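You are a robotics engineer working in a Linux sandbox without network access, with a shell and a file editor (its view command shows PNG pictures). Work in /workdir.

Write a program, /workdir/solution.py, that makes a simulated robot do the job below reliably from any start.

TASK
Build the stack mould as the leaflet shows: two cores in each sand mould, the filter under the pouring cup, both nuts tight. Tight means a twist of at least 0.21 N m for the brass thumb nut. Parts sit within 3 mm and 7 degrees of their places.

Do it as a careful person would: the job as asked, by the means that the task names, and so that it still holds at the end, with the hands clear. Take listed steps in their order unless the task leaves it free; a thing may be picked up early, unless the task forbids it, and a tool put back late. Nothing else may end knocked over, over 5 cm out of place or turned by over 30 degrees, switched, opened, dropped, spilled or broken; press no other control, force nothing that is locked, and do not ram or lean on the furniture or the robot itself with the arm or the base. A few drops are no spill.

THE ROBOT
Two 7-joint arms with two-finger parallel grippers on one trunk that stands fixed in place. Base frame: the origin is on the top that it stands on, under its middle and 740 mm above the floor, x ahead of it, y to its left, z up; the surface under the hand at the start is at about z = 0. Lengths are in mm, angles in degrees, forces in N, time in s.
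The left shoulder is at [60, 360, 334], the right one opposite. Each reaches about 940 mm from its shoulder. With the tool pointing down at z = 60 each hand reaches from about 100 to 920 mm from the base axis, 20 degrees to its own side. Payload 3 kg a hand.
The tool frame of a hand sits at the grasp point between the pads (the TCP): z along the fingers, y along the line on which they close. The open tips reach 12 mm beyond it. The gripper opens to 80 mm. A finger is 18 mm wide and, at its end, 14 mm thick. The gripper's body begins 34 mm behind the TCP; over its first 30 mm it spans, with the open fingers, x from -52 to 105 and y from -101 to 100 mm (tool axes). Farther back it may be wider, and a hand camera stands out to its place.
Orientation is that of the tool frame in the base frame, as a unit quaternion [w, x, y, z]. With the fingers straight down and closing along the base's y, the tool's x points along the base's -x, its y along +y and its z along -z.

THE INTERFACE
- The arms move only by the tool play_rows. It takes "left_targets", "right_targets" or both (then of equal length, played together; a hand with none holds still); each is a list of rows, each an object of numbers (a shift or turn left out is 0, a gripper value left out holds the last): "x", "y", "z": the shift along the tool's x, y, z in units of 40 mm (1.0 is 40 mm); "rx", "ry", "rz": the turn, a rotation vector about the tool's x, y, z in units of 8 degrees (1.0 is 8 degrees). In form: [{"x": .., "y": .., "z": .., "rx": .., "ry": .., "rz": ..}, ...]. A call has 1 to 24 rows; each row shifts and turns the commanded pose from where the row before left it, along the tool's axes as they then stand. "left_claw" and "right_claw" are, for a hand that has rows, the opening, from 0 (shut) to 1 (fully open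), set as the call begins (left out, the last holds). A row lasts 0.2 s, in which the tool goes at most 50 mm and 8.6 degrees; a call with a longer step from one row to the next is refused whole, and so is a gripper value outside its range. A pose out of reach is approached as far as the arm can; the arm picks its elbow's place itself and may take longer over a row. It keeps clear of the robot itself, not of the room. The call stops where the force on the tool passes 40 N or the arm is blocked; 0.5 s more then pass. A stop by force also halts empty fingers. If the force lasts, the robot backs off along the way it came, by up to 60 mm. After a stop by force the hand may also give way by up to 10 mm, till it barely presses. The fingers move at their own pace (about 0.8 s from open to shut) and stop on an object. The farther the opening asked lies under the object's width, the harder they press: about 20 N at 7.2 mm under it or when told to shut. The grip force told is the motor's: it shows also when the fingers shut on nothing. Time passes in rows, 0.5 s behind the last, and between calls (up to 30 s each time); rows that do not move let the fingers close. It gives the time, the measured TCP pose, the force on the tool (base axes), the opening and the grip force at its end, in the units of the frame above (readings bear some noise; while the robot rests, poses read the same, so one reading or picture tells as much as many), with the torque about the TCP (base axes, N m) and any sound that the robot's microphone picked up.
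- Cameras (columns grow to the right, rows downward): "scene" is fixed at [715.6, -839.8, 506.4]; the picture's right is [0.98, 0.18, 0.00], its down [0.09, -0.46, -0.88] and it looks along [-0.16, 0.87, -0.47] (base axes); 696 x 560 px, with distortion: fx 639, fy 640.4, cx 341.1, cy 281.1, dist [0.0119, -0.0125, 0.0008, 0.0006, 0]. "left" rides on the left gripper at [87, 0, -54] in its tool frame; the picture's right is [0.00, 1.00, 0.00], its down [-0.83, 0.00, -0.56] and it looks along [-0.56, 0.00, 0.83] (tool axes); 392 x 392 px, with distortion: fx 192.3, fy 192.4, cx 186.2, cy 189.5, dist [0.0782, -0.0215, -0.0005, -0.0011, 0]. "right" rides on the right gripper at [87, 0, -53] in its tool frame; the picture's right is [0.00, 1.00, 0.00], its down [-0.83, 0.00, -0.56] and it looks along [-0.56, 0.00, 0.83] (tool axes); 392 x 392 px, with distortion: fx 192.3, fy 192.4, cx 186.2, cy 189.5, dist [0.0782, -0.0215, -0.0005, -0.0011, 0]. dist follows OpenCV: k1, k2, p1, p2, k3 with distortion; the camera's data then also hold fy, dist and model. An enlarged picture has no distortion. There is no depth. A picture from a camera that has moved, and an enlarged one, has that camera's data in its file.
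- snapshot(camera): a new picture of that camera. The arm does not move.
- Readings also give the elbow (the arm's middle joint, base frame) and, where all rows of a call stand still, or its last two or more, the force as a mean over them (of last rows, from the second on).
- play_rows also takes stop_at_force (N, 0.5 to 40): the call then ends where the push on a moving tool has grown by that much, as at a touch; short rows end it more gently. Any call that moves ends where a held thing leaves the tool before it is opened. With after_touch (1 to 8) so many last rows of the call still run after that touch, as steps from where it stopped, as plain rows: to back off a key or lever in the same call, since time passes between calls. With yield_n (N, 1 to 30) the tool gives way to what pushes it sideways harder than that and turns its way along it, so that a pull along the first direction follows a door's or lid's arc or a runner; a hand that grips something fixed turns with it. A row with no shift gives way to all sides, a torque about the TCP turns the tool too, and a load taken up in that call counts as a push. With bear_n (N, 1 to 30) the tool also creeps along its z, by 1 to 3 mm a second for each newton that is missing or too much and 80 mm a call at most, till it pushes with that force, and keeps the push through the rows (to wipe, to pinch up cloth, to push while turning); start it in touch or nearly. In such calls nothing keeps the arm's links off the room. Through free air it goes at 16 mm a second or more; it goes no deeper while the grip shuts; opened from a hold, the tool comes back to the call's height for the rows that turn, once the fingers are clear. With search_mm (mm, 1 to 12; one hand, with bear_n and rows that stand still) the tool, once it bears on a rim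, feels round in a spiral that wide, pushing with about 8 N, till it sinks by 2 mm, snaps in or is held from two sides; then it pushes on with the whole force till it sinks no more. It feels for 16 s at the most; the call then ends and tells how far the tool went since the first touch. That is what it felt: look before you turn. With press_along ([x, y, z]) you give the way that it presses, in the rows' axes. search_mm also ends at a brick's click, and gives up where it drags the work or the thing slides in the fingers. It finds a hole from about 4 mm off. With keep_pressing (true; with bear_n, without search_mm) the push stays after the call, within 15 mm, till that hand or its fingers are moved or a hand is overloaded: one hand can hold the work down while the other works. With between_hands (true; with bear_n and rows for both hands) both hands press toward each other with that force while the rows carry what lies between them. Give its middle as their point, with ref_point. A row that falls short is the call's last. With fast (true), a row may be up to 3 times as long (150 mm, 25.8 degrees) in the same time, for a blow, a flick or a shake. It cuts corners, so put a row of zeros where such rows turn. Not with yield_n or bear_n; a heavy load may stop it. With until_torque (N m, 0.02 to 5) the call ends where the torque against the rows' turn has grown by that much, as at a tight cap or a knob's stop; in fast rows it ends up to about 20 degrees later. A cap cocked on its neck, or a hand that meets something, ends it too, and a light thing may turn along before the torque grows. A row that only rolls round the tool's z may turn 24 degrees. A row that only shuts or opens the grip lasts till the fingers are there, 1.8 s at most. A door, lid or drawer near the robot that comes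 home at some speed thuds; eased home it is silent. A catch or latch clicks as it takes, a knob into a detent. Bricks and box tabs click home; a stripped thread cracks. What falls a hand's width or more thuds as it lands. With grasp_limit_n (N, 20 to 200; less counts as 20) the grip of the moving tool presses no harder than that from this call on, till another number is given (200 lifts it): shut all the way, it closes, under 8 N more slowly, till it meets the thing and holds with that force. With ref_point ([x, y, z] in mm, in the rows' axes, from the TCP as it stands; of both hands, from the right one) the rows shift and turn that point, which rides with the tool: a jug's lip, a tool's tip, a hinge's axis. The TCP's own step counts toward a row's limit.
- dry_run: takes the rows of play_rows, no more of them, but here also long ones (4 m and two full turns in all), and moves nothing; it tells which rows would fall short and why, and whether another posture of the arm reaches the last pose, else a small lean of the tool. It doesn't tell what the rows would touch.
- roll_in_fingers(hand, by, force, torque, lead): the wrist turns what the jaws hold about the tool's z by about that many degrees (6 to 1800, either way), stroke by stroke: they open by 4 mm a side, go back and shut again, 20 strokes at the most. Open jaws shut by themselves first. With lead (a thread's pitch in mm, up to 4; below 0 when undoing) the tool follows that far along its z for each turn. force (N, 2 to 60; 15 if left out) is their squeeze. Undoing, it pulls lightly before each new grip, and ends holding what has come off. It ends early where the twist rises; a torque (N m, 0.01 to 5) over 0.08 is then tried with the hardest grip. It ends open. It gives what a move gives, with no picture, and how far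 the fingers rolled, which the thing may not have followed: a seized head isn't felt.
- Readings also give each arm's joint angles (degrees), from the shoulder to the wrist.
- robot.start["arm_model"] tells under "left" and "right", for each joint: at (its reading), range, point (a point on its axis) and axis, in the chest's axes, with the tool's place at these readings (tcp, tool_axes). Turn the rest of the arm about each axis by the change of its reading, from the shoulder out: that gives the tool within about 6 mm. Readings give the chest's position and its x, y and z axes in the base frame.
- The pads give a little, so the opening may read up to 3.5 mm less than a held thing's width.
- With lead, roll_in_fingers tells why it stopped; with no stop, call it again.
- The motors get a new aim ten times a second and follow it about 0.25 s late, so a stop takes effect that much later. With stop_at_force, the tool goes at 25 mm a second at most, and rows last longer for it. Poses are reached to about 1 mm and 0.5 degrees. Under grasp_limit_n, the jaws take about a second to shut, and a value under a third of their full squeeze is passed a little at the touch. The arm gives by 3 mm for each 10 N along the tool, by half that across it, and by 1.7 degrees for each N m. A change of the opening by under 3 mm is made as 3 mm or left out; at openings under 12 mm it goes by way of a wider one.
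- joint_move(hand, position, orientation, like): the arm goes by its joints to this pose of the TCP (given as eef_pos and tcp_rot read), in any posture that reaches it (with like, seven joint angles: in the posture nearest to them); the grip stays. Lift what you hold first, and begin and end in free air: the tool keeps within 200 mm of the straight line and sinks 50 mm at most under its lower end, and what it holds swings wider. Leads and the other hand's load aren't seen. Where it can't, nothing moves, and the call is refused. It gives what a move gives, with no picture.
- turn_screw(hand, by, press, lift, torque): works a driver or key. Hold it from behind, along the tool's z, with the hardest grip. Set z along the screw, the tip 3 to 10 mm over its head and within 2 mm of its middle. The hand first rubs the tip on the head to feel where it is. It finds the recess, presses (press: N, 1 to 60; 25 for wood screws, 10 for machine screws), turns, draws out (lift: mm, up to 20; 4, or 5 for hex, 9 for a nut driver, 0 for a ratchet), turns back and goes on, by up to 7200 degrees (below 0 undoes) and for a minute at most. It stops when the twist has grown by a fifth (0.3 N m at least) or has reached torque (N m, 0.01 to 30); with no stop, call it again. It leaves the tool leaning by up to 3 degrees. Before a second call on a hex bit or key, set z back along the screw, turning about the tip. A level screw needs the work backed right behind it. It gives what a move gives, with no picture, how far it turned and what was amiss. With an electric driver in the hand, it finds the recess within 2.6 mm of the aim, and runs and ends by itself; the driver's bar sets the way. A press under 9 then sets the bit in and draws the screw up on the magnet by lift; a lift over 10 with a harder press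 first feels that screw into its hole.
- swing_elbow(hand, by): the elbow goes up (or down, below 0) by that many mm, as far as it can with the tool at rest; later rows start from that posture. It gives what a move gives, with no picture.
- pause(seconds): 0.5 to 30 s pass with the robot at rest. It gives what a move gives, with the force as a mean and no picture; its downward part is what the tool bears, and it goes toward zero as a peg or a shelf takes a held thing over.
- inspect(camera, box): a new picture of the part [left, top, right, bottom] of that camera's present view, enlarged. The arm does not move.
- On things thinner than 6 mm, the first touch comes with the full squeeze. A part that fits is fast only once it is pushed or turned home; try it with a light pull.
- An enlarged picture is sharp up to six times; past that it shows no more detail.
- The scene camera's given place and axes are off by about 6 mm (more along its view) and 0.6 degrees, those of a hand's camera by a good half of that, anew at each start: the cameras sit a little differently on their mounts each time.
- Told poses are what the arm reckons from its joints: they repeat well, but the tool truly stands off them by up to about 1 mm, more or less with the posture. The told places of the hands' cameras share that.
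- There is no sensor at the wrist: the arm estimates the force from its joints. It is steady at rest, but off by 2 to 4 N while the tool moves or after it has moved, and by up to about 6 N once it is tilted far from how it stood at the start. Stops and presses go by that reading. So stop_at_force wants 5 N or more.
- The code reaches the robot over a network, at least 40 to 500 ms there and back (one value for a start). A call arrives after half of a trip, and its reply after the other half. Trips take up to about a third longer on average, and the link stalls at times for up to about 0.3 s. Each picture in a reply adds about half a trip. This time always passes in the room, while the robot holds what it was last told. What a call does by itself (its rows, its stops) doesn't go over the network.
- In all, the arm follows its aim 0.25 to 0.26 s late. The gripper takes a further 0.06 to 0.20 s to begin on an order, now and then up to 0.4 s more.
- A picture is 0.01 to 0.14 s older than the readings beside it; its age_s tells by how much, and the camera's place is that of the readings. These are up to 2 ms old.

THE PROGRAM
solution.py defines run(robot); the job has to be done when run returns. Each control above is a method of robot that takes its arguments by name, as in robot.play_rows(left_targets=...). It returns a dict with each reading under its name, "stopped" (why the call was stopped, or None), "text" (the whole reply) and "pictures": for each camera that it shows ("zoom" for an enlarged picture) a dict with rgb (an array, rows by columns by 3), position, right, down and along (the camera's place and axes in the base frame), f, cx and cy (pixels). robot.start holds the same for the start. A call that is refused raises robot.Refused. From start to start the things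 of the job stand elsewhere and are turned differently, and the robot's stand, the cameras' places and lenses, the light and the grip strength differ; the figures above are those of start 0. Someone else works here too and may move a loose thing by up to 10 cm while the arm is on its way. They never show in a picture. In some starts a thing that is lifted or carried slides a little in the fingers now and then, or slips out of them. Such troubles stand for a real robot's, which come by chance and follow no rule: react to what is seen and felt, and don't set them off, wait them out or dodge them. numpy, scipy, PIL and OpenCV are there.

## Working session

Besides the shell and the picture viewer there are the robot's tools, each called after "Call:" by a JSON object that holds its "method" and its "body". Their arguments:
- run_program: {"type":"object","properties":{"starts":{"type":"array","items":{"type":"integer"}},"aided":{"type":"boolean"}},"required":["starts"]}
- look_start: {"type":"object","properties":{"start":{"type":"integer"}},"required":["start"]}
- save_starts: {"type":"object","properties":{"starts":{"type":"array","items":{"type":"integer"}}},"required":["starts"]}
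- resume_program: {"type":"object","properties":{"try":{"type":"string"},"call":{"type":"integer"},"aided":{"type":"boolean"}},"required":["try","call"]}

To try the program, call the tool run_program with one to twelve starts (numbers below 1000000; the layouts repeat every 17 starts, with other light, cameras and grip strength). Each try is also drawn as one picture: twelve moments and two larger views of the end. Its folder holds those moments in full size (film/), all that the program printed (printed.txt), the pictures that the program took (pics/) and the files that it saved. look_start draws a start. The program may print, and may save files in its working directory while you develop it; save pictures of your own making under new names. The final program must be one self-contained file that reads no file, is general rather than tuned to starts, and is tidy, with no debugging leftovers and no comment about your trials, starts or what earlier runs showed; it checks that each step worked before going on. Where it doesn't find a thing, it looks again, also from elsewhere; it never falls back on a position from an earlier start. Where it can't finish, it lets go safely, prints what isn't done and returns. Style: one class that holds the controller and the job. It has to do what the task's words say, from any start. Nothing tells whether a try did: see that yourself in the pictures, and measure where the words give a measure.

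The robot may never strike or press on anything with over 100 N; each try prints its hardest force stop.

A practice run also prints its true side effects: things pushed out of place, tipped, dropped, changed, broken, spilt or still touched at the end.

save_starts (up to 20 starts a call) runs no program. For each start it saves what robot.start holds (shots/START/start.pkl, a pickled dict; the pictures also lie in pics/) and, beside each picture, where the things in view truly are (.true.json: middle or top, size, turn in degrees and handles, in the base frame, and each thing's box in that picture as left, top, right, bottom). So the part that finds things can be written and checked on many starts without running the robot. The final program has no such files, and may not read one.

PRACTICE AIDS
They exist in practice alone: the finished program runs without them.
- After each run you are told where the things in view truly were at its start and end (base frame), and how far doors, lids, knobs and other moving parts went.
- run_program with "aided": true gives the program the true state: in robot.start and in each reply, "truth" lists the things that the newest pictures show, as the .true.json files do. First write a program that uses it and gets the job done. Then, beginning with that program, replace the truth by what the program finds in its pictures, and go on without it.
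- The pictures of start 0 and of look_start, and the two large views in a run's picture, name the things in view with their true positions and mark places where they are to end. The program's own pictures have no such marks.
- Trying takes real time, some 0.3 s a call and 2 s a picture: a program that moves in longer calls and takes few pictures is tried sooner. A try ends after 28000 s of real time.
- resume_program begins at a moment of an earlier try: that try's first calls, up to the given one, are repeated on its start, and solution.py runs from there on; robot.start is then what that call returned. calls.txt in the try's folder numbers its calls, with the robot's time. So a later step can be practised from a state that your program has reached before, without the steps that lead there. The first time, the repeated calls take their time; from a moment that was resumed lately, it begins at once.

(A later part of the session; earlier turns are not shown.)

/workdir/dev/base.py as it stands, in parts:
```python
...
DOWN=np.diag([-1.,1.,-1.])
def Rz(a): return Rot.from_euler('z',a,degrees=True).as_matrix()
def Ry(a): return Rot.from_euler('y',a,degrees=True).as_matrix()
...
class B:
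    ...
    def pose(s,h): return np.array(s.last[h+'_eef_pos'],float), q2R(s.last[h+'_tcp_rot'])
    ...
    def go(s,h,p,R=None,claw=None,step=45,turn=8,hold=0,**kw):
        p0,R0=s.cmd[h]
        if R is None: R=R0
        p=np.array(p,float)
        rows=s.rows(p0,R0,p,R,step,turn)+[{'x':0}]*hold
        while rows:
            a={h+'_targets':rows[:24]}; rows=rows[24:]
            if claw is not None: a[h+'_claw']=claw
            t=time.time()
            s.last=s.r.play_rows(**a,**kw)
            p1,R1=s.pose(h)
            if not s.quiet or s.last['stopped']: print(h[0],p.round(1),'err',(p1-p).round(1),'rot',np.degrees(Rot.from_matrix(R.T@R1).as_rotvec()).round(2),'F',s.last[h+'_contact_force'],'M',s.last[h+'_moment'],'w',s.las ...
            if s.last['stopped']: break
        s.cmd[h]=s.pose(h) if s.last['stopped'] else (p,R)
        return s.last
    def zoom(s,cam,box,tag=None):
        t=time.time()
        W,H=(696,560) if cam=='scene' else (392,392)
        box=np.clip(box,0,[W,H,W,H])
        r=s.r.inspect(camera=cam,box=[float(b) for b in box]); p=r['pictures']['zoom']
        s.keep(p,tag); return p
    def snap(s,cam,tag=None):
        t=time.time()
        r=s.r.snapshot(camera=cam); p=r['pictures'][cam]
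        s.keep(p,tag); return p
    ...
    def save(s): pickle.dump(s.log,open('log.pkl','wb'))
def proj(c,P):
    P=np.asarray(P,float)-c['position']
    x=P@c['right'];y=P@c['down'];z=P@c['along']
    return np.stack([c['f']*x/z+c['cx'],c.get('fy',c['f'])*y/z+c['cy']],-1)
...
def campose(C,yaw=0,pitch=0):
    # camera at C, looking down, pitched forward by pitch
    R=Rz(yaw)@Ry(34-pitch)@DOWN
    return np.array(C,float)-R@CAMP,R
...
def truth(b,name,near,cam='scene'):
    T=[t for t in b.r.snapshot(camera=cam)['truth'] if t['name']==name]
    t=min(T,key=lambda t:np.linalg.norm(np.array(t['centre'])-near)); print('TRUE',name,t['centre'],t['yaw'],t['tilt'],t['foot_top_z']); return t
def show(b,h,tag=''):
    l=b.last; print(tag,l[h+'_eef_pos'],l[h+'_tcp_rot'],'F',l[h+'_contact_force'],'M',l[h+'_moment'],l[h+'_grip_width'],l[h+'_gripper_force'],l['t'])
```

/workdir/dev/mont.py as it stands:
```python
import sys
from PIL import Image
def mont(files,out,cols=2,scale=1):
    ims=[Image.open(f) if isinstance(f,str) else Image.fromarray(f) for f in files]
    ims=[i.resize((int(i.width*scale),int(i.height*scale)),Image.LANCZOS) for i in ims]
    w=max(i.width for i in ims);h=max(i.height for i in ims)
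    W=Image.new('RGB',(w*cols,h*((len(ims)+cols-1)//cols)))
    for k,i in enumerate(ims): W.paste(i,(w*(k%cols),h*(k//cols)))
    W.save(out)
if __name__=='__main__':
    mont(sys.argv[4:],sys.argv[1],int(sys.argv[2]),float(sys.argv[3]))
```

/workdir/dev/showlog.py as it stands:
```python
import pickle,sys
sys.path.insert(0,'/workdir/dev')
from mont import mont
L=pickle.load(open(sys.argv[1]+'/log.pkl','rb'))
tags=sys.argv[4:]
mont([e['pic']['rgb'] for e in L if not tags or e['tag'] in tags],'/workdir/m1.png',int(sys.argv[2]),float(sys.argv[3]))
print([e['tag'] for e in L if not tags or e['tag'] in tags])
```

```bash
cd /workdir; python3 - <<'E'
s=open('dev/base.py').read()
s=s.replace("'stop',s.last['stopped'],","'STOP' if s.last['stopped'] else '',")
open('dev/base.py','w').write(s)
import pickle,numpy as np
L={e['tag']:e for e in pickle.load(open('runs/005_start7/log.pkl','rb'))}
def back(c,u,v,z):
    d=c['along']+c['right']*(u-c['cx'])/c['f']+c['down']*(v-c['cy'])/c['f']
    return (c['position']+d*(z-c['position'][2])/d[2]).round(1)
c=L['small']['pic']
for n,u,v,z in [('collar',288,131,22),('collar',458,114,22),('nut',290,258,24),('nut',427,258,24),('cup',100,199,60),('cupR',180,199,60),('cupbot',118,203,10),('nutR',322,258,24)]:
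    print(n,back(c,u/1.2,v/1.2,z))
c=L['cover']['pic']; print('cover',back(c,228/1.2,241/1.2,34))
c=L['mould']['pic']; print('mould',back(c,236/1.2,226/1.2,38))
E
cat > dev/e6.py <<'E'
def run(robot):
    b=B(robot); h='right'
    C=np.array([453,66,0.]); Y=Rz(-12); b.quiet=True
    def mould(y,level):
        R=Ry(12)@DOWN
        off=np.array([-37,21.8,5.8])
        P=np.array([465,y,38])+off
        b.go(h,P+[0,0,150],R,claw=26/80)
        b.go(h,P+[0,0,15],R,hold=1)
        b.go(h,P,R,step=5)
        b.go(h,P,R,claw=0,hold=4)
        b.go(h,P+[0,0,200],R,step=25)
        T=C+Y@(off+[0.8,0,0])
        b.go(h,T+[0,0,240],Y@R,step=25,hold=2)
        b.zoom(h,[40,60,330,350],'above')
        truth(b,'sand mould',C+[0,0,226])
        b.quiet=False
        b.go(h,T+[0,0,205],Y@R,step=4,stop_at_force=6)
        b.go(h,T+[0,0,level+22],Y@R,step=10,stop_at_force=10)
        b.quiet=True
        truth(b,'sand mould',C+[0,0,level+14])
        p=b.cmd[h][0]
        b.go(h,p,claw=22/80,hold=3)
        b.go(h,p+[0,0,200])
        truth(b,'sand mould',C+[0,0,level+14]); truth(b,'mould stack base',C)
    def core(p,sg,level):
        R=Ry(14)@DOWN
        P=np.array(p)+[0,0,12+5.]
        b.go(h,[P[0],P[1],230],R,claw=30/80)
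        b.go(h,P+[0,0,20],R); b.go(h,P,R,step=10)
        b.go(h,P,R,claw=0,hold=4,grasp_limit_n=200); show(b,h,'core')
        b.go(h,[P[0],P[1],230],R)
        truth(b,'white core',[P[0],P[1],215])
        T=C+Y@[sg*37,0,0]; Q=Rz(-12+(35 if sg<0 else 180-35))@R
        b.go(h,T+[0,0,230],Q)
        b.go(h,T+[0,0,level+45],Q,step=25,hold=2)
        b.zoom(h,[110,160,270,320],'core')
        b.quiet=False
        b.go(h,T+[0,0,level+5],Q,step=2,stop_at_force=6)
        b.quiet=True
        p=b.cmd[h][0]
        b.go(h,p,claw=28/80,hold=3)
        b.go(h,p+[0,0,30]); b.zoom(h,[110,130,270,290],'core2')
        b.go(h,[p[0],p[1],230])
        truth(b,'white core',T+[0,0,level])
    mould(-278,14)
    core([604,-223,22],-1,42)
    core([589,-268,22],1,42)
    b.save()
E
cat dev/base.py dev/e6.py > solution.py
```

```text
collar [592.6 412.9  22. ]
collar [585.2 489.7  22. ]
nut [649.9 413.2  24. ]
nut [650.1 474.4  24. ]
cup [626.2 335.8  60. ]
cupR [626.4 365.1  60. ]
cupbot [623.9 333.8  10. ]
nutR [650.  427.5  24. ]
cover [466.9 367.3  34. ]
mould [ 460.8 -189.3   38. ]
```

Call:
{"method": "run_program", "body": {"starts": [7], "aided": true}}

```text
start 7: the program ran to its end; ended at 82 s after 46 calls; force stops 2, the hardest at 56 N; side effects: none; picture: runs/010_start7/film.png
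truly, at the start (base frame, mm): mould stack base middle [453.0, 66.0, 97.0], turned -12.0 degrees; sand mould middle [465.0, -278.0, 24.0], turned -180.0 degrees; white core middle [604.0, -223.0, 22.0], turned 91.0 degrees; white core middle [589.0, -268.0, 22.0], turned 29.0 degrees; sand mould middle [465.0, -190.0, 24.0], turned -180.0 degrees; white core middle [613.0, -321.0, 22.0], turned -120.0 degrees; white core middle [574.0, -337.0, 12.0], turned 48.0 degrees; sand mould middle [465.0, -102.0, 24.0], turned -180.0 degrees; white core middle [609.0, -169.0, 22.0], turned -155.0 degrees; white core middle [644.0, -110.0, 22.0], turned 94.0 degrees; sand mould middle [465.0, 282.0, 24.0], turned 180.0 degrees; white core middle [653.0, -71.0, 22.0], turned 113.0 degrees; white core middle [689.0, -115.0, 12.0], turned -147.0 degrees; brown cover mould middle [465.0, 370.0, 22.0], turned 180.0 degrees; foam filter middle [595.0, 270.0, 19.0], turned 90.0 degrees; blue clamp plate middle [465.0, 458.0, 24.0], turned 180.0 degrees
truly, at the end (base frame, mm): mould stack base middle [447.0, 55.0, 97.0], turned -5.0 degrees; sand mould middle [446.0, 56.0, 31.0], turned 175.0 degrees; white core middle [540.0, -240.0, 22.0], turned 93.0 degrees; white core middle [595.0, -275.0, 22.0], turned 28.0 degrees; sand mould middle [465.0, -190.0, 24.0], turned 180.0 degrees; white core middle [613.0, -321.0, 22.0], turned -121.0 degrees; white core middle [574.0, -337.0, 12.0], turned 48.0 degrees; sand mould middle [465.0, -102.0, 24.0], turned 180.0 degrees; white core middle [609.0, -169.0, 22.0], turned -155.0 degrees; white core middle [644.0, -110.0, 22.0], turned 94.0 degrees; sand mould middle [465.0, 282.0, 24.0], turned 180.0 degrees; white core middle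 [653.0, -71.0, 22.0], turned 113.0 degrees; white core middle [689.0, -115.0, 12.0], turned -147.0 degrees; brown cover mould middle [465.0, 370.0, 22.0], turned 180.0 degrees; foam filter middle [595.0, 270.0, 19.0], turned 90.0 degrees; blue clamp plate middle [465.0, 458.0, 24.0], turned 180.0 degrees
TRUE sand mould [451.0, 66.0, 226.0] 168.0 1 [211.0, 241.0]
r [422.1  94.9 210.8] err [-0.   0.4 -0.2] rot [-0.11 -0.09 -0.23] F [1.3, -0.2, -4.5] M [0.3, 0.12, 0.03] w 11.6 40.4  t 14.4
r [422.1  94.9  41.8] err [0.5 0.8 9.5] rot [-0.02 -0.22 -0.11] F [-0.2, -0.4, -4.2] M [0.36, 0.05, -0.07] w 11.6 40.9 STOP t 21.9
TRUE sand mould [452.0, 67.0, 31.0] 168.0 0 [17.0, 45.0]
TRUE sand mould [452.0, 67.0, 31.0] 168.0 0 [17.0, 45.0]
TRUE mould stack base [453.0, 66.0, 97.0] -12.0 0 [0.0, 194.0]
core [603.2, -223.9, 37.6] [-0.124, 0.001, 0.992, 0.0] F [-0.3, -1.1, -1.8] M [0.37, -0.17, 0.09] 0.0 28.1 32.0
TRUE white core [589.0, -268.0, 22.0] 29.0 0 [10.0, 34.0]
r [416.8  73.7  47. ] err [ 0.7 -0.2  7.6] rot [ 0.06  0.2  -0.13] F [-1.2, 0.5, -0.7] M [0.17, -0.08, 0.19] w 0.0 28.8 STOP t 43.9
TRUE white core [653.0, -71.0, 22.0] 113.0 0 [10.0, 34.0]
r [ 589. -268.  230.] err [-170.9  315.6    0.5] rot [  3.47   1.23 -22.6 ] F [-11.9, 8.4, -3.9] M [0.71, 0.31, 0.7] w 5.9 0.1 STOP t 54.3
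r [ 589. -268.   59.] err [-159.9  291.2  164.1] rot [  2.48   1.42 -21.17] F [-0.2, -0.6, -1.2] M [0.35, -0.05, -0.2] w 4.3 0.1 STOP t 55.3
core [588.2, -266.1, 47.5] [-0.119, 0.004, 0.993, 0.003] F [-7.3, 3.7, 19.1] M [0.01, -0.15, -0.03] 0.0 31.7 65.6
TRUE white core [595.0, -275.0, 22.0] 28.0 0 [10.0, 34.0]
r [489.2  58.3  47. ] err [-0.6  2.1 11.9] rot [0.07 0.1  0.41] F [-0.4, 0.0, -0.4] M [0.29, -0.05, 0.05] w 0.0 32.5 STOP t 77.4
TRUE white core [653.0, -71.0, 22.0] 113.0 0 [10.0, 34.0]
```

```bash
cd /workdir; d=$(ls -d runs/* | tail -1); rm m1.png; python3 dev/showlog.py $d 5 1
```

```text
['above', 'core', 'core2', 'core', 'core2']
```

View /workdir/m1.png

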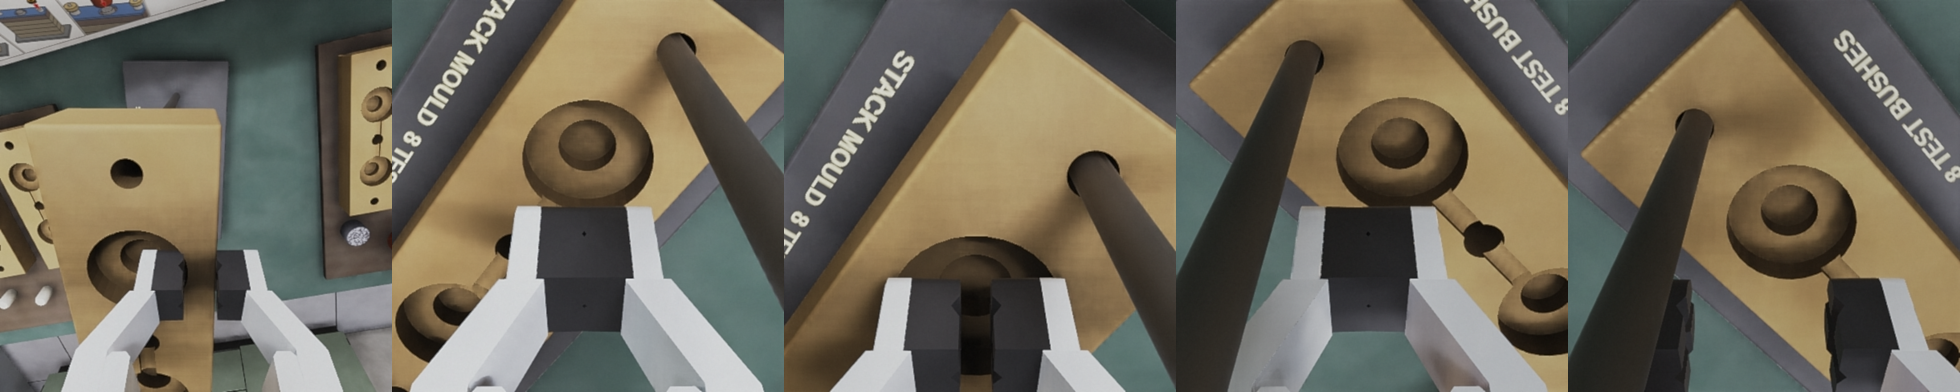

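```bash
cd /workdir; python3 - <<'E'
s=open('dev/e6.py').read()
s=s.replace("""        b.go(h,P+[0,0,20],R); b.go(h,P,R,step=10)
""","""        b.go(h,P+[0,0,40],R); P=np.array(truth(b,'white core',p)['centre'])+[0,0,17]
        b.go(h,P+[0,0,20],R); b.go(h,P,R,step=10)
""")
s=s.replace("[0,0,level+22]","[0,0,level+25]")
s=s.replace("""    mould(-278,14)
    core([604,-223,22],-1,42)
    core([589,-268,22],1,42)
""","""    mould(-278,17)
    core([609,-169,22],-1,45)
    core([613,-321,22],1,45)
    mould(-102,45)
""")
s=s.replace("        truth(b,'sand mould',C+[0,0,level+14])\n","")
open('dev/e6.py','w').write(s)
E
cat dev/base.py dev/e6.py > solution.py
```

```text
(no output)
```

Call:
{"method": "run_program", "body": {"starts": [7], "aided": true}}

```text
start 7: the program ran to its end; ended at 96 s after 62 calls; force stops 0; side effects: none; picture: runs/011_start7/film.png
truly, at the start (base frame, mm): mould stack base middle [453.0, 66.0, 97.0], turned -12.0 degrees; sand mould middle [465.0, -278.0, 24.0], turned -180.0 degrees; white core middle [604.0, -223.0, 22.0], turned 91.0 degrees; white core middle [589.0, -268.0, 22.0], turned 29.0 degrees; sand mould middle [465.0, -190.0, 24.0], turned -180.0 degrees; white core middle [613.0, -321.0, 22.0], turned -120.0 degrees; white core middle [574.0, -337.0, 12.0], turned 48.0 degrees; sand mould middle [465.0, -102.0, 24.0], turned -180.0 degrees; white core middle [609.0, -169.0, 22.0], turned -155.0 degrees; white core middle [644.0, -110.0, 22.0], turned 94.0 degrees; sand mould middle [465.0, 282.0, 24.0], turned 180.0 degrees; white core middle [653.0, -71.0, 22.0], turned 113.0 degrees; white core middle [689.0, -115.0, 12.0], turned -147.0 degrees; brown cover mould middle [465.0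, 370.0, 22.0], turned 180.0 degrees; foam filter middle [595.0, 270.0, 19.0], turned 90.0 degrees; blue clamp plate middle [465.0, 458.0, 24.0], turned 180.0 degrees
truly, at the end (base frame, mm): mould stack base middle [453.0, 66.0, 97.0], turned -12.0 degrees; sand mould middle [453.0, 67.0, 31.0], turned 168.0 degrees; white core middle [604.0, -223.0, 22.0], turned 91.0 degrees; white core middle [589.0, -268.0, 22.0], turned 29.0 degrees; sand mould middle [465.0, -190.0, 24.0], turned 180.0 degrees; white core middle [574.0, -337.0, 12.0], turned 48.0 degrees; sand mould middle [452.0, 67.0, 59.0], turned 168.0 degrees; white core middle [644.0, -110.0, 22.0], turned 94.0 degrees; sand mould middle [465.0, 282.0, 24.0], turned 180.0 degrees; white core middle [653.0, -71.0, 22.0], turned 113.0 degrees; white core middle [689.0, -115.0, 12.0], turned -147.0 degrees; brown cover mould middle [465.0, 370.0, 22.0], turned 180.0 degrees; foam filter middle [595.0, 270.0, 19.0], turned 90.0 degrees; blue clamp plate middle [465.0, 458.0, 24.0], turned 180.0 degrees; spacer collar middle [592.0, 415.0, 16.0], turned 90.0 degrees; spacer collar middle [585.0, 491.0, 16.0], turned 48.0 degrees
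TRUE sand mould [451.0, 66.0, 226.0] 168.0 1 [211.0, 241.0]
r [422.1  94.9 210.8] err [0.1 0.6 0.4] rot [-0.1   0.02 -0.23] F [1.2, 0.4, -4.6] M [0.16, 0.24, 0.14] w 11.6 40.4  t 14.4
r [422.1  94.9  47.8] err [0.2 0.9 3.5] rot [ 0.   -0.1  -0.22] F [-1.6, -2.5, 1.6] M [0.32, 0.12, -0.01] w 11.6 41.5  t 21.4
TRUE sand mould [452.0, 67.0, 31.0] 168.0 0 [17.0, 45.0]
TRUE mould stack base [453.0, 66.0, 97.0] -12.0 0 [0.0, 194.0]
TRUE white core [609.0, -169.0, 22.0] -155.0 0 [10.0, 34.0]
core [609.2, -168.7, 38.8] [-0.123, -0.002, 0.992, -0.001] F [0.1, 0.5, -1.4] M [0.18, 0.12, 0.05] 13.9 40.4 32.5
TRUE white core [609.0, -168.0, 213.0] -155.0 0 [201.0, 225.0]
r [416.8  73.7  50. ] err [0.4 1.1 9.8] rot [-0.16  0.03 -0.02] F [-0.2, -0.1, -0.9] M [0.33, -0.03, 0.08] w 14.2 40.6 STOP t 44.0
TRUE white core [417.0, 75.0, 43.0] -132.0 0 [31.0, 55.0]
TRUE white core [613.0, -321.0, 22.0] -121.0 0 [10.0, 34.0]
core [613.3, -320.9, 40.1] [-0.122, -0.001, 0.993, 0.002] F [-0.4, -0.6, -1.5] M [0.27, 0.0, 0.12] 14.5 40.9 55.4
TRUE white core [612.0, -320.0, 213.0] -121.0 1 [201.0, 225.0]
r [489.2  58.3  50. ] err [-0.4 -0.  10.8] rot [ 0.15  0.1  -0.21] F [0.1, 1.3, -0.3] M [0.11, -0.05, 0.01] w 14.5 40.7 STOP t 67.3
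TRUE white core [489.0, 59.0, 43.0] 12.0 0 [31.0, 55.0]
TRUE sand mould [452.0, 66.0, 226.0] 168.0 1 [211.0, 241.0]
r [422.1  94.9 210.8] err [ 0.1 -0.1  0.9] rot [-0.01  0.01  0.01] F [0.1, -0.7, -4.7] M [0.24, 0.14, -0.04] w 11.6 41.1  t 86.8
r [422.1  94.9  75.8] err [0.2 0.7 3. ] rot [-0.03 -0.33 -0.11] F [0.0, 0.4, -0.3] M [0.23, 0.14, 0.11] w 11.6 41.1  t 92.7
TRUE sand mould [452.0, 67.0, 59.0] 168.0 0 [45.0, 73.0]
TRUE mould stack base [453.0, 66.0, 97.0] -12.0 0 [0.0, 194.0]
```

```bash
cd /workdir; d=$(ls -d runs/* | tail -1); rm m1.png; python3 dev/showlog.py $d 6 0.8
```

```text
['above', 'core', 'core2', 'core', 'core2', 'above']
```

View /workdir/m1.png

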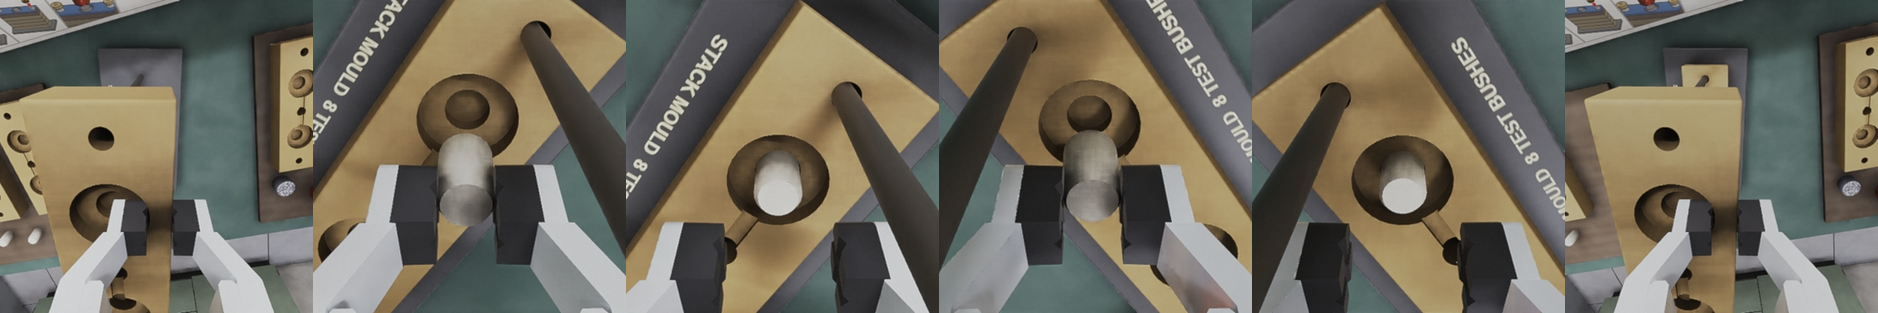

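```bash
cd /workdir; cat > dev/e7.py <<'E'
def both(b,T):
    rows={h:b.rows(*b.cmd[h],*T[h]) for h in T}
    n=max(len(r) for r in rows.values())
    b.last=b.r.play_rows(**{h+'_targets':r+[{'x':0}]*(n+1-len(r)) for h,r in rows.items()})
    b.cmd.update(T)
    print([np.round(b.pose(h)[0]-T[h][0]).tolist() for h in T],b.last['stopped'])
def run(robot):
    b=B(robot); tr={}
    for k,(xr,yr,xl,yl) in enumerate([(300,-230,400,330),(600,-200,700,300)]):
        both(b,{'right':campose([xr,yr,520],pitch=15),'left':campose([xl,yl,520],pitch=15)})
        for h in ('right','left'):
            b.snap(h,f'{h}{k}')
            for j in range(2):
                for i in range(3):
                    b.zoom(h,[i*128,j*120,i*128+136,j*120+136],f'{h}{k}_{j}{i}')
    b.log.append(dict(tag='truth',truth=robot.start.get('truth'),start={k:v for k,v in robot.start.items()}))
    b.save()
E
cat dev/base.py dev/e7.py > solution.py
```

```text
(no output)
```

Call:
{"method": "run_program", "body": {"starts": [17,18,19,20,21,22,23,24,25], "aided": true}}

```text
start 17: the program ran to its end; ended at 15 s after 30 calls; force stops 0; side effects: none; picture: runs/012_start17/film.png
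truly, at the start (base frame, mm): mould stack base middle [474.0, 46.0, 97.0], turned -101.0 degrees; sand mould middle [465.0, -328.0, 24.0], turned -180.0 degrees; white core middle [541.0, -387.0, 12.0], turned -53.0 degrees; white core middle [402.0, -389.0, 12.0], turned 56.0 degrees; sand mould middle [465.0, -240.0, 24.0], turned -180.0 degrees; white core middle [638.0, -383.0, 12.0], turned -55.0 degrees; white core middle [612.0, -288.0, 22.0], turned -148.0 degrees; sand mould middle [465.0, -152.0, 24.0], turned -180.0 degrees; white core middle [595.0, -210.0, 22.0], turned 90.0 degrees; white core middle [677.0, -260.0, 22.0], turned -73.0 degrees; sand mould middle [465.0, 232.0, 24.0], turned 180.0 degrees; white core middle [703.0, -166.0, 8.0], turned 92.0 degrees; white core middle [617.0, -146.0, 22.0], turned 127.0 degrees; brown cover mould middle [465.0, 320.0, 22.0], turned 180.0 degrees; foam filter middle [602.0, 178.0, 16.0], turned 100.0 degrees; blue clamp plate middle [465.0, 408.0, 24.0], turned 180.0 degrees
truly, at the end (base frame, mm): mould stack base middle [474.0, 46.0, 97.0], turned -101.0 degrees; sand mould middle [465.0, -328.0, 24.0], turned -180.0 degrees; white core middle [541.0, -387.0, 12.0], turned -53.0 degrees; white core middle [402.0, -389.0, 12.0], turned 56.0 degrees; sand mould middle [465.0, -240.0, 24.0], turned -180.0 degrees; white core middle [638.0, -383.0, 12.0], turned -55.0 degrees; white core middle [612.0, -288.0, 22.0], turned -148.0 degrees; sand mould middle [465.0, -152.0, 24.0], turned -180.0 degrees; white core middle [595.0, -210.0, 22.0], turned 90.0 degrees; white core middle [677.0, -260.0, 22.0], turned -73.0 degrees; sand mould middle [465.0, 232.0, 24.0], turned 180.0 degrees; white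 core middle [703.0, -166.0, 8.0], turned 92.0 degrees; white core middle [617.0, -146.0, 22.0], turned 127.0 degrees; brown cover mould middle [465.0, 320.0, 22.0], turned 180.0 degrees; foam filter middle [602.0, 178.0, 16.0], turned 100.0 degrees; blue clamp plate middle [465.0, 408.0, 24.0], turned 180.0 degrees
[[-0.0, -0.0, 0.0], [0.0, -0.0, -0.0]] None
[[-43.0, -4.0, 0.0], [-52.0, 6.0, 0.0]] None

start 18: the program ran to its end; ended at 7 s after 30 calls; force stops 0; side effects: none; picture: runs/012_start18/film.png
truly, at the start (base frame, mm): mould stack base middle [414.0, 74.0, 97.0], turned 126.0 degrees; sand mould middle [124.0, -153.0, 24.0], turned 168.0 degrees; white core middle [210.0, -278.0, 8.0], turned 134.0 degrees; white core middle [322.0, -272.0, 22.0], turned -170.0 degrees; sand mould middle [265.0, -110.0, 24.0], turned 135.0 degrees; white core middle [284.0, -219.0, 22.0], turned 110.0 degrees; white core middle [267.0, -318.0, 12.0], turned -63.0 degrees; sand mould middle [309.0, -14.0, 24.0], turned -50.0 degrees; white core middle [428.0, -163.0, 22.0], turned -92.0 degrees; white core middle [449.0, -221.0, 22.0], turned -26.0 degrees; sand mould middle [599.0, 224.0, 24.0], turned 135.0 degrees; white core middle [497.0, -210.0, 8.0], turned -134.0 degrees; white core middle [392.0, -299.0, 12.0], turned 110.0 degrees; brown cover mould middle [661.0, 286.0, 22.0], turned 135.0 degrees; foam filter middle [585.0, 53.0, 9.0], turned 63.0 degrees; blue clamp plate middle [723.0, 348.0, 24.0], turned 135.0 degrees
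truly, at the end (base frame, mm): mould stack base middle [414.0, 74.0, 97.0], turned 126.0 degrees; sand mould middle [124.0, -153.0, 24.0], turned 168.0 degrees; white core middle [210.0, -278.0, 8.0], turned 134.0 degrees; white core middle [322.0, -272.0, 22.0], turned -170.0 degrees; sand mould middle [265.0, -110.0, 24.0], turned 135.0 degrees; white core middle [284.0, -219.0, 22.0], turned 110.0 degrees; white core middle [267.0, -318.0, 12.0], turned -63.0 degrees; sand mould middle [309.0, -14.0, 24.0], turned -50.0 degrees; white core middle [428.0, -163.0, 22.0], turned -92.0 degrees; white core middle [449.0, -221.0, 22.0], turned -26.0 degrees; sand mould middle [599.0, 224.0, 24.0], turned 135.0 degrees; white core middle [497.0, -210.0, 8.0], turned -134.0 degrees; white core middle [392.0, -299.0, 12.0], turned 110.0 degrees; brown cover mould middle [661.0, 286.0, 22.0], turned 135.0 degrees; foam filter middle [585.0, 53.0, 9.0], turned 63.0 degrees; blue clamp plate middle [723.0, 348.0, 24.0], turned 135.0 degrees
[[0.0, -0.0, -0.0], [-0.0, 0.0, 0.0]] None
[[-42.0, -4.0, 0.0], [-52.0, 6.0, -0.0]] None

start 19: the program ran to its end; ended at 25 s after 30 calls; force stops 0; side effects: none; picture: runs/012_start19/film.png
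truly, at the start (base frame, mm): mould stack base middle [447.0, 91.0, 97.0], turned 108.0 degrees; sand mould middle [429.0, -333.0, 23.0], turned 49.0 degrees; white core middle [593.0, -305.0, 22.0], turned 163.0 degrees; white core middle [610.0, -203.0, 22.0], turned 147.0 degrees; sand mould middle [465.0, -190.0, 24.0], turned 180.0 degrees; white core middle [577.0, -347.0, 12.0], turned -15.0 degrees; white core middle [647.0, -220.0, 22.0], turned 90.0 degrees; sand mould middle [465.0, -102.0, 24.0], turned 180.0 degrees; white core middle [698.0, -244.0, 8.0], turned 89.0 degrees; white core middle [580.0, -117.0, 22.0], turned -12.0 degrees; sand mould middle [465.0, 282.0, 24.0], turned 180.0 degrees; white core middle [692.0, -58.0, 8.0], turned -93.0 degrees; white core middle [701.0, -114.0, 8.0], turned -88.0 degrees; brown cover mould middle [465.0, 370.0, 22.0], turned 180.0 degrees; foam filter middle [605.0, 149.0, 9.0], turned -164.0 degrees; blue clamp plate middle [465.0, 458.0, 24.0], turned 180.0 degrees
truly, at the end (base frame, mm): mould stack base middle [447.0, 91.0, 97.0], turned 108.0 degrees; sand mould middle [429.0, -333.0, 23.0], turned 49.0 degrees; white core middle [593.0, -305.0, 22.0], turned 163.0 degrees; white core middle [610.0, -203.0, 22.0], turned 147.0 degrees; sand mould middle [465.0, -190.0, 24.0], turned 180.0 degrees; white core middle [577.0, -347.0, 12.0], turned -15.0 degrees; white core middle [647.0, -220.0, 22.0], turned 90.0 degrees; sand mould middle [465.0, -102.0, 24.0], turned 180.0 degrees; white core middle [698.0, -244.0, 8.0], turned 89.0 degrees; white core middle [580.0, -117.0, 22.0], turned -12.0 degrees; sand mould middle [465.0, 282.0, 24.0], turned 180.0 degrees; white core middle [692.0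, -58.0, 8.0], turned -93.0 degrees; white core middle [701.0, -114.0, 8.0], turned -88.0 degrees; brown cover mould middle [465.0, 370.0, 22.0], turned 180.0 degrees; foam filter middle [605.0, 149.0, 9.0], turned -164.0 degrees; blue clamp plate middle [465.0, 458.0, 24.0], turned 180.0 degrees
[[0.0, 0.0, -1.0], [-0.0, 0.0, 0.0]] None
[[-43.0, -4.0, -0.0], [-52.0, 5.0, -1.0]] None

start 20: the program ran to its end; ended at 9 s after 30 calls; force stops 0; side effects: none; picture: runs/012_start20/film.png
truly, at the start (base frame, mm): mould stack base middle [451.0, 49.0, 97.0], turned 162.0 degrees; sand mould middle [440.0, -352.0, 24.0], turned 166.0 degrees; white core middle [627.0, -320.0, 22.0], turned 146.0 degrees; white core middle [626.0, -242.0, 22.0], turned 174.0 degrees; sand mould middle [465.0, -240.0, 24.0], turned -180.0 degrees; white core middle [636.0, -282.0, 22.0], turned -67.0 degrees; white core middle [587.0, -405.0, 12.0], turned -54.0 degrees; sand mould middle [422.0, -151.0, 24.0], turned -166.0 degrees; white core middle [595.0, -210.0, 22.0], turned 90.0 degrees; white core middle [671.0, -269.0, 22.0], turned -115.0 degrees; sand mould middle [454.0, 221.0, 24.0], turned -177.0 degrees; white core middle [650.0, -93.0, 12.0], turned -6.0 degrees; white core middle [641.0, -132.0, 22.0], turned 38.0 degrees; brown cover mould middle [450.0, 309.0, 22.0], turned -177.0 degrees; foam filter middle [585.0, 215.0, 19.0], turned 93.0 degrees; blue clamp plate middle [446.0, 397.0, 24.0], turned -177.0 degrees
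truly, at the end (base frame, mm): mould stack base middle [451.0, 49.0, 97.0], turned 162.0 degrees; sand mould middle [440.0, -352.0, 24.0], turned 166.0 degrees; white core middle [627.0, -320.0, 22.0], turned 146.0 degrees; white core middle [626.0, -242.0, 22.0], turned 174.0 degrees; sand mould middle [465.0, -240.0, 24.0], turned -180.0 degrees; white core middle [636.0, -282.0, 22.0], turned -67.0 degrees; white core middle [587.0, -405.0, 12.0], turned -54.0 degrees; sand mould middle [422.0, -151.0, 24.0], turned -166.0 degrees; white core middle [595.0, -210.0, 22.0], turned 90.0 degrees; white core middle [671.0, -269.0, 22.0], turned -115.0 degrees; sand mould middle [454.0, 221.0, 24.0], turned -177.0 degrees; white core middle [650.0, -93.0, 12.0], turned -6.0 degrees; white core middle [641.0, -132.0, 22.0], turned 38.0 degrees; brown cover mould middle [450.0, 309.0, 22.0], turned -177.0 degrees; foam filter middle [585.0, 215.0, 19.0], turned 93.0 degrees; blue clamp plate middle [446.0, 397.0, 24.0], turned -177.0 degrees
[[-0.0, 0.0, -1.0], [0.0, -1.0, 0.0]] None
[[-43.0, -5.0, 0.0], [-53.0, 5.0, 0.0]] None

start 21: the program ran to its end; ended at 8 s after 30 calls; force stops 0; side effects: none; picture: runs/012_start21/film.png
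truly, at the start (base frame, mm): mould stack base middle [537.0, 88.0, 97.0], turned -150.0 degrees; sand mould middle [434.0, -292.0, 24.0], turned -168.0 degrees; white core middle [607.0, -263.0, 22.0], turned 63.0 degrees; white core middle [641.0, -253.0, 22.0], turned 131.0 degrees; sand mould middle [465.0, -190.0, 24.0], turned -180.0 degrees; white core middle [583.0, -337.0, 12.0], turned 59.0 degrees; white core middle [640.0, -203.0, 22.0], turned -19.0 degrees; sand mould middle [465.0, -102.0, 24.0], turned -180.0 degrees; white core middle [592.0, -111.0, 22.0], turned 61.0 degrees; white core middle [581.0, -156.0, 22.0], turned -125.0 degrees; sand mould middle [465.0, 282.0, 24.0], turned 180.0 degrees; white core middle [694.0, -206.0, 8.0], turned 88.0 degrees; white core middle [637.0, -77.0, 22.0], turned 120.0 degrees; brown cover mould middle [444.0, 371.0, 22.0], turned 5.0 degrees; foam filter middle [595.0, 270.0, 19.0], turned 90.0 degrees; blue clamp plate middle [465.0, 458.0, 24.0], turned 180.0 degrees
truly, at the end (base frame, mm): mould stack base middle [537.0, 88.0, 97.0], turned -150.0 degrees; sand mould middle [434.0, -292.0, 24.0], turned -168.0 degrees; white core middle [607.0, -263.0, 22.0], turned 63.0 degrees; white core middle [641.0, -253.0, 22.0], turned 131.0 degrees; sand mould middle [465.0, -190.0, 24.0], turned -180.0 degrees; white core middle [583.0, -337.0, 12.0], turned 59.0 degrees; white core middle [640.0, -203.0, 22.0], turned -19.0 degrees; sand mould middle [465.0, -102.0, 24.0], turned -180.0 degrees; white core middle [592.0, -111.0, 22.0], turned 61.0 degrees; white core middle [581.0, -156.0, 22.0], turned -125.0 degrees; sand mould middle [465.0, 282.0, 24.0], turned 180.0 degrees; white core middle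 [694.0, -206.0, 8.0], turned 88.0 degrees; white core middle [637.0, -77.0, 22.0], turned 120.0 degrees; brown cover mould middle [444.0, 371.0, 22.0], turned 5.0 degrees; foam filter middle [595.0, 270.0, 19.0], turned 90.0 degrees; blue clamp plate middle [465.0, 458.0, 24.0], turned 180.0 degrees
[[-0.0, 0.0, -1.0], [-0.0, 0.0, 0.0]] None
[[-43.0, -4.0, 0.0], [-51.0, 5.0, 1.0]] None

start 22: the program ran to its end; ended at 11 s after 30 calls; force stops 0; side effects: none; picture: runs/012_start22/film.png
truly, at the start (base frame, mm): mould stack base middle [486.0, 46.0, 97.0], turned 142.0 degrees; sand mould middle [207.0, -161.0, 24.0], turned 135.0 degrees; white core middle [330.0, -254.0, 22.0], turned -35.0 degrees; white core middle [393.0, -223.0, 22.0], turned -41.0 degrees; sand mould middle [269.0, -99.0, 24.0], turned 135.0 degrees; white core middle [204.0, -281.0, 12.0], turned -81.0 degrees; white core middle [265.0, -322.0, 12.0], turned 71.0 degrees; sand mould middle [331.0, -36.0, 24.0], turned 135.0 degrees; white core middle [361.0, -307.0, 22.0], turned -120.0 degrees; white core middle [456.0, -205.0, 22.0], turned 74.0 degrees; sand mould middle [584.0, 232.0, 24.0], turned 134.0 degrees; white core middle [470.0, -114.0, 22.0], turned 164.0 degrees; white core middle [410.0, -308.0, 8.0], turned -142.0 degrees; brown cover mould middle [648.0, 293.0, 22.0], turned 134.0 degrees; foam filter middle [597.0, 127.0, 9.0], turned -172.0 degrees; blue clamp plate middle [711.0, 354.0, 24.0], turned 134.0 degrees
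truly, at the end (base frame, mm): mould stack base middle [486.0, 46.0, 97.0], turned 142.0 degrees; sand mould middle [207.0, -161.0, 24.0], turned 135.0 degrees; white core middle [330.0, -254.0, 22.0], turned -35.0 degrees; white core middle [393.0, -223.0, 22.0], turned -41.0 degrees; sand mould middle [269.0, -99.0, 24.0], turned 135.0 degrees; white core middle [204.0, -281.0, 12.0], turned -81.0 degrees; white core middle [265.0, -322.0, 12.0], turned 71.0 degrees; sand mould middle [331.0, -36.0, 24.0], turned 135.0 degrees; white core middle [361.0, -307.0, 22.0], turned -120.0 degrees; white core middle [456.0, -205.0, 22.0], turned 74.0 degrees; sand mould middle [584.0, 232.0, 24.0], turned 134.0 degrees; white core middle [470.0, -114.0, 22.0], turned 164.0 degrees; white core middle [410.0, -308.0, 8.0], turned -142.0 degrees; brown cover mould middle [648.0, 293.0, 22.0], turned 134.0 degrees; foam filter middle [597.0, 127.0, 9.0], turned -172.0 degrees; blue clamp plate middle [711.0, 354.0, 24.0], turned 134.0 degrees
[[-0.0, -0.0, -0.0], [0.0, -0.0, 0.0]] None
[[-43.0, -5.0, -0.0], [-52.0, 5.0, -1.0]] None

start 23: the program ran to its end; ended at 6 s after 30 calls; force stops 0; side effects: none; picture: runs/012_start23/film.png
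truly, at the start (base frame, mm): mould stack base middle [502.0, 25.0, 97.0], turned 93.0 degrees; sand mould middle [465.0, -328.0, 24.0], turned -180.0 degrees; white core middle [458.0, -402.0, 12.0], turned -91.0 degrees; white core middle [590.0, -242.0, 22.0], turned 106.0 degrees; sand mould middle [465.0, -240.0, 24.0], turned -180.0 degrees; white core middle [530.0, -396.0, 12.0], turned 154.0 degrees; white core middle [636.0, -401.0, 12.0], turned -60.0 degrees; sand mould middle [465.0, -152.0, 24.0], turned -180.0 degrees; white core middle [675.0, -269.0, 22.0], turned -180.0 degrees; white core middle [663.0, -362.0, 22.0], turned -3.0 degrees; sand mould middle [465.0, 232.0, 24.0], turned -180.0 degrees; white core middle [662.0, -88.0, 8.0], turned -1.0 degrees; white core middle [613.0, -121.0, 22.0], turned 42.0 degrees; brown cover mould middle [465.0, 320.0, 22.0], turned -180.0 degrees; foam filter middle [402.0, -7.0, 9.0], turned -31.0 degrees; blue clamp plate middle [465.0, 408.0, 24.0], turned -180.0 degrees
truly, at the end (base frame, mm): mould stack base middle [502.0, 25.0, 97.0], turned 93.0 degrees; sand mould middle [465.0, -328.0, 24.0], turned -180.0 degrees; white core middle [458.0, -402.0, 12.0], turned -91.0 degrees; white core middle [590.0, -242.0, 22.0], turned 106.0 degrees; sand mould middle [465.0, -240.0, 24.0], turned -180.0 degrees; white core middle [530.0, -396.0, 12.0], turned 154.0 degrees; white core middle [636.0, -401.0, 12.0], turned -60.0 degrees; sand mould middle [465.0, -152.0, 24.0], turned -180.0 degrees; white core middle [675.0, -269.0, 22.0], turned -180.0 degrees; white core middle [663.0, -362.0, 22.0], turned -3.0 degrees; sand mould middle [465.0, 232.0, 24.0], turned -180.0 degrees; white core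 middle [662.0, -88.0, 8.0], turned -1.0 degrees; white core middle [613.0, -121.0, 22.0], turned 42.0 degrees; brown cover mould middle [465.0, 320.0, 22.0], turned -180.0 degrees; foam filter middle [402.0, -7.0, 9.0], turned -31.0 degrees; blue clamp plate middle [465.0, 408.0, 24.0], turned -180.0 degrees
[[0.0, -1.0, 0.0], [-0.0, 0.0, 0.0]] None
[[-43.0, -5.0, -0.0], [-52.0, 4.0, -1.0]] None

start 24: the program ran to its end; ended at 11 s after 30 calls; force stops 0; side effects: none; picture: runs/012_start24/film.png
truly, at the start (base frame, mm): mould stack base middle [453.0, 66.0, 97.0], turned -12.0 degrees; sand mould middle [465.0, -278.0, 24.0], turned -180.0 degrees; white core middle [604.0, -223.0, 22.0], turned 91.0 degrees; white core middle [589.0, -268.0, 22.0], turned 29.0 degrees; sand mould middle [465.0, -190.0, 24.0], turned -180.0 degrees; white core middle [613.0, -321.0, 22.0], turned -120.0 degrees; white core middle [574.0, -337.0, 12.0], turned 48.0 degrees; sand mould middle [465.0, -102.0, 24.0], turned -180.0 degrees; white core middle [609.0, -169.0, 22.0], turned -155.0 degrees; white core middle [644.0, -110.0, 22.0], turned 94.0 degrees; sand mould middle [465.0, 282.0, 24.0], turned 180.0 degrees; white core middle [653.0, -71.0, 22.0], turned 113.0 degrees; white core middle [689.0, -115.0, 12.0], turned -147.0 degrees; brown cover mould middle [465.0, 370.0, 22.0], turned 180.0 degrees; foam filter middle [595.0, 270.0, 19.0], turned 90.0 degrees; blue clamp plate middle [465.0, 458.0, 24.0], turned 180.0 degrees
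truly, at the end (base frame, mm): mould stack base middle [453.0, 66.0, 97.0], turned -12.0 degrees; sand mould middle [465.0, -278.0, 24.0], turned -180.0 degrees; white core middle [604.0, -223.0, 22.0], turned 91.0 degrees; white core middle [589.0, -268.0, 22.0], turned 29.0 degrees; sand mould middle [465.0, -190.0, 24.0], turned -180.0 degrees; white core middle [613.0, -321.0, 22.0], turned -120.0 degrees; white core middle [574.0, -337.0, 12.0], turned 48.0 degrees; sand mould middle [465.0, -102.0, 24.0], turned -180.0 degrees; white core middle [609.0, -169.0, 22.0], turned -155.0 degrees; white core middle [644.0, -110.0, 22.0], turned 94.0 degrees; sand mould middle [465.0, 282.0, 24.0], turned 180.0 degrees; white core middle [653.0, -71.0, 22.0], turned 113.0 degrees; white core middle [689.0, -115.0, 12.0], turned -147.0 degrees; brown cover mould middle [465.0, 370.0, 22.0], turned 180.0 degrees; foam filter middle [595.0, 270.0, 19.0], turned 90.0 degrees; blue clamp plate middle [465.0, 458.0, 24.0], turned 180.0 degrees
[[-0.0, -0.0, 0.0], [0.0, -0.0, -0.0]] None
[[-43.0, -5.0, 0.0], [-52.0, 5.0, -1.0]] None

start 25: the program ran to its end; ended at 12 s after 30 calls; force stops 0; side effects: none; picture: runs/012_start25/film.png
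truly, at the start (base frame, mm): mould stack base middle [430.0, 53.0, 97.0], turned 174.0 degrees; sand mould middle [472.0, -354.0, 22.0], turned -58.0 degrees; white core middle [637.0, -345.0, 12.0], turned -131.0 degrees; white core middle [598.0, -298.0, 22.0], turned -180.0 degrees; sand mould middle [465.0, -190.0, 24.0], turned 180.0 degrees; white core middle [618.0, -265.0, 22.0], turned 147.0 degrees; white core middle [633.0, -194.0, 22.0], turned 120.0 degrees; sand mould middle [483.0, -104.0, 24.0], turned 5.0 degrees; white core middle [638.0, -127.0, 22.0], turned -23.0 degrees; white core middle [647.0, -160.0, 22.0], turned 90.0 degrees; sand mould middle [491.0, 276.0, 24.0], turned -174.0 degrees; white core middle [714.0, -280.0, 8.0], turned -90.0 degrees; white core middle [623.0, -78.0, 22.0], turned 178.0 degrees; brown cover mould middle [465.0, 370.0, 22.0], turned 180.0 degrees; foam filter middle [580.0, 185.0, 9.0], turned 74.0 degrees; blue clamp plate middle [465.0, 458.0, 24.0], turned 180.0 degrees
truly, at the end (base frame, mm): mould stack base middle [430.0, 53.0, 97.0], turned 174.0 degrees; sand mould middle [472.0, -354.0, 22.0], turned -58.0 degrees; white core middle [637.0, -345.0, 12.0], turned -131.0 degrees; white core middle [598.0, -298.0, 22.0], turned -180.0 degrees; sand mould middle [465.0, -190.0, 24.0], turned 180.0 degrees; white core middle [618.0, -265.0, 22.0], turned 147.0 degrees; white core middle [633.0, -194.0, 22.0], turned 120.0 degrees; sand mould middle [483.0, -104.0, 24.0], turned 5.0 degrees; white core middle [638.0, -127.0, 22.0], turned -23.0 degrees; white core middle [647.0, -160.0, 22.0], turned 90.0 degrees; sand mould middle [491.0, 276.0, 24.0], turned -174.0 degrees; white core middle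 [714.0, -280.0, 8.0], turned -90.0 degrees; white core middle [623.0, -78.0, 22.0], turned 178.0 degrees; brown cover mould middle [465.0, 370.0, 22.0], turned 180.0 degrees; foam filter middle [580.0, 185.0, 9.0], turned 74.0 degrees; blue clamp plate middle [465.0, 458.0, 24.0], turned 180.0 degrees
[[0.0, 0.0, -0.0], [-0.0, 0.0, -0.0]] None
[[-43.0, -5.0, -0.0], [-52.0, 5.0, 0.0]] None
```

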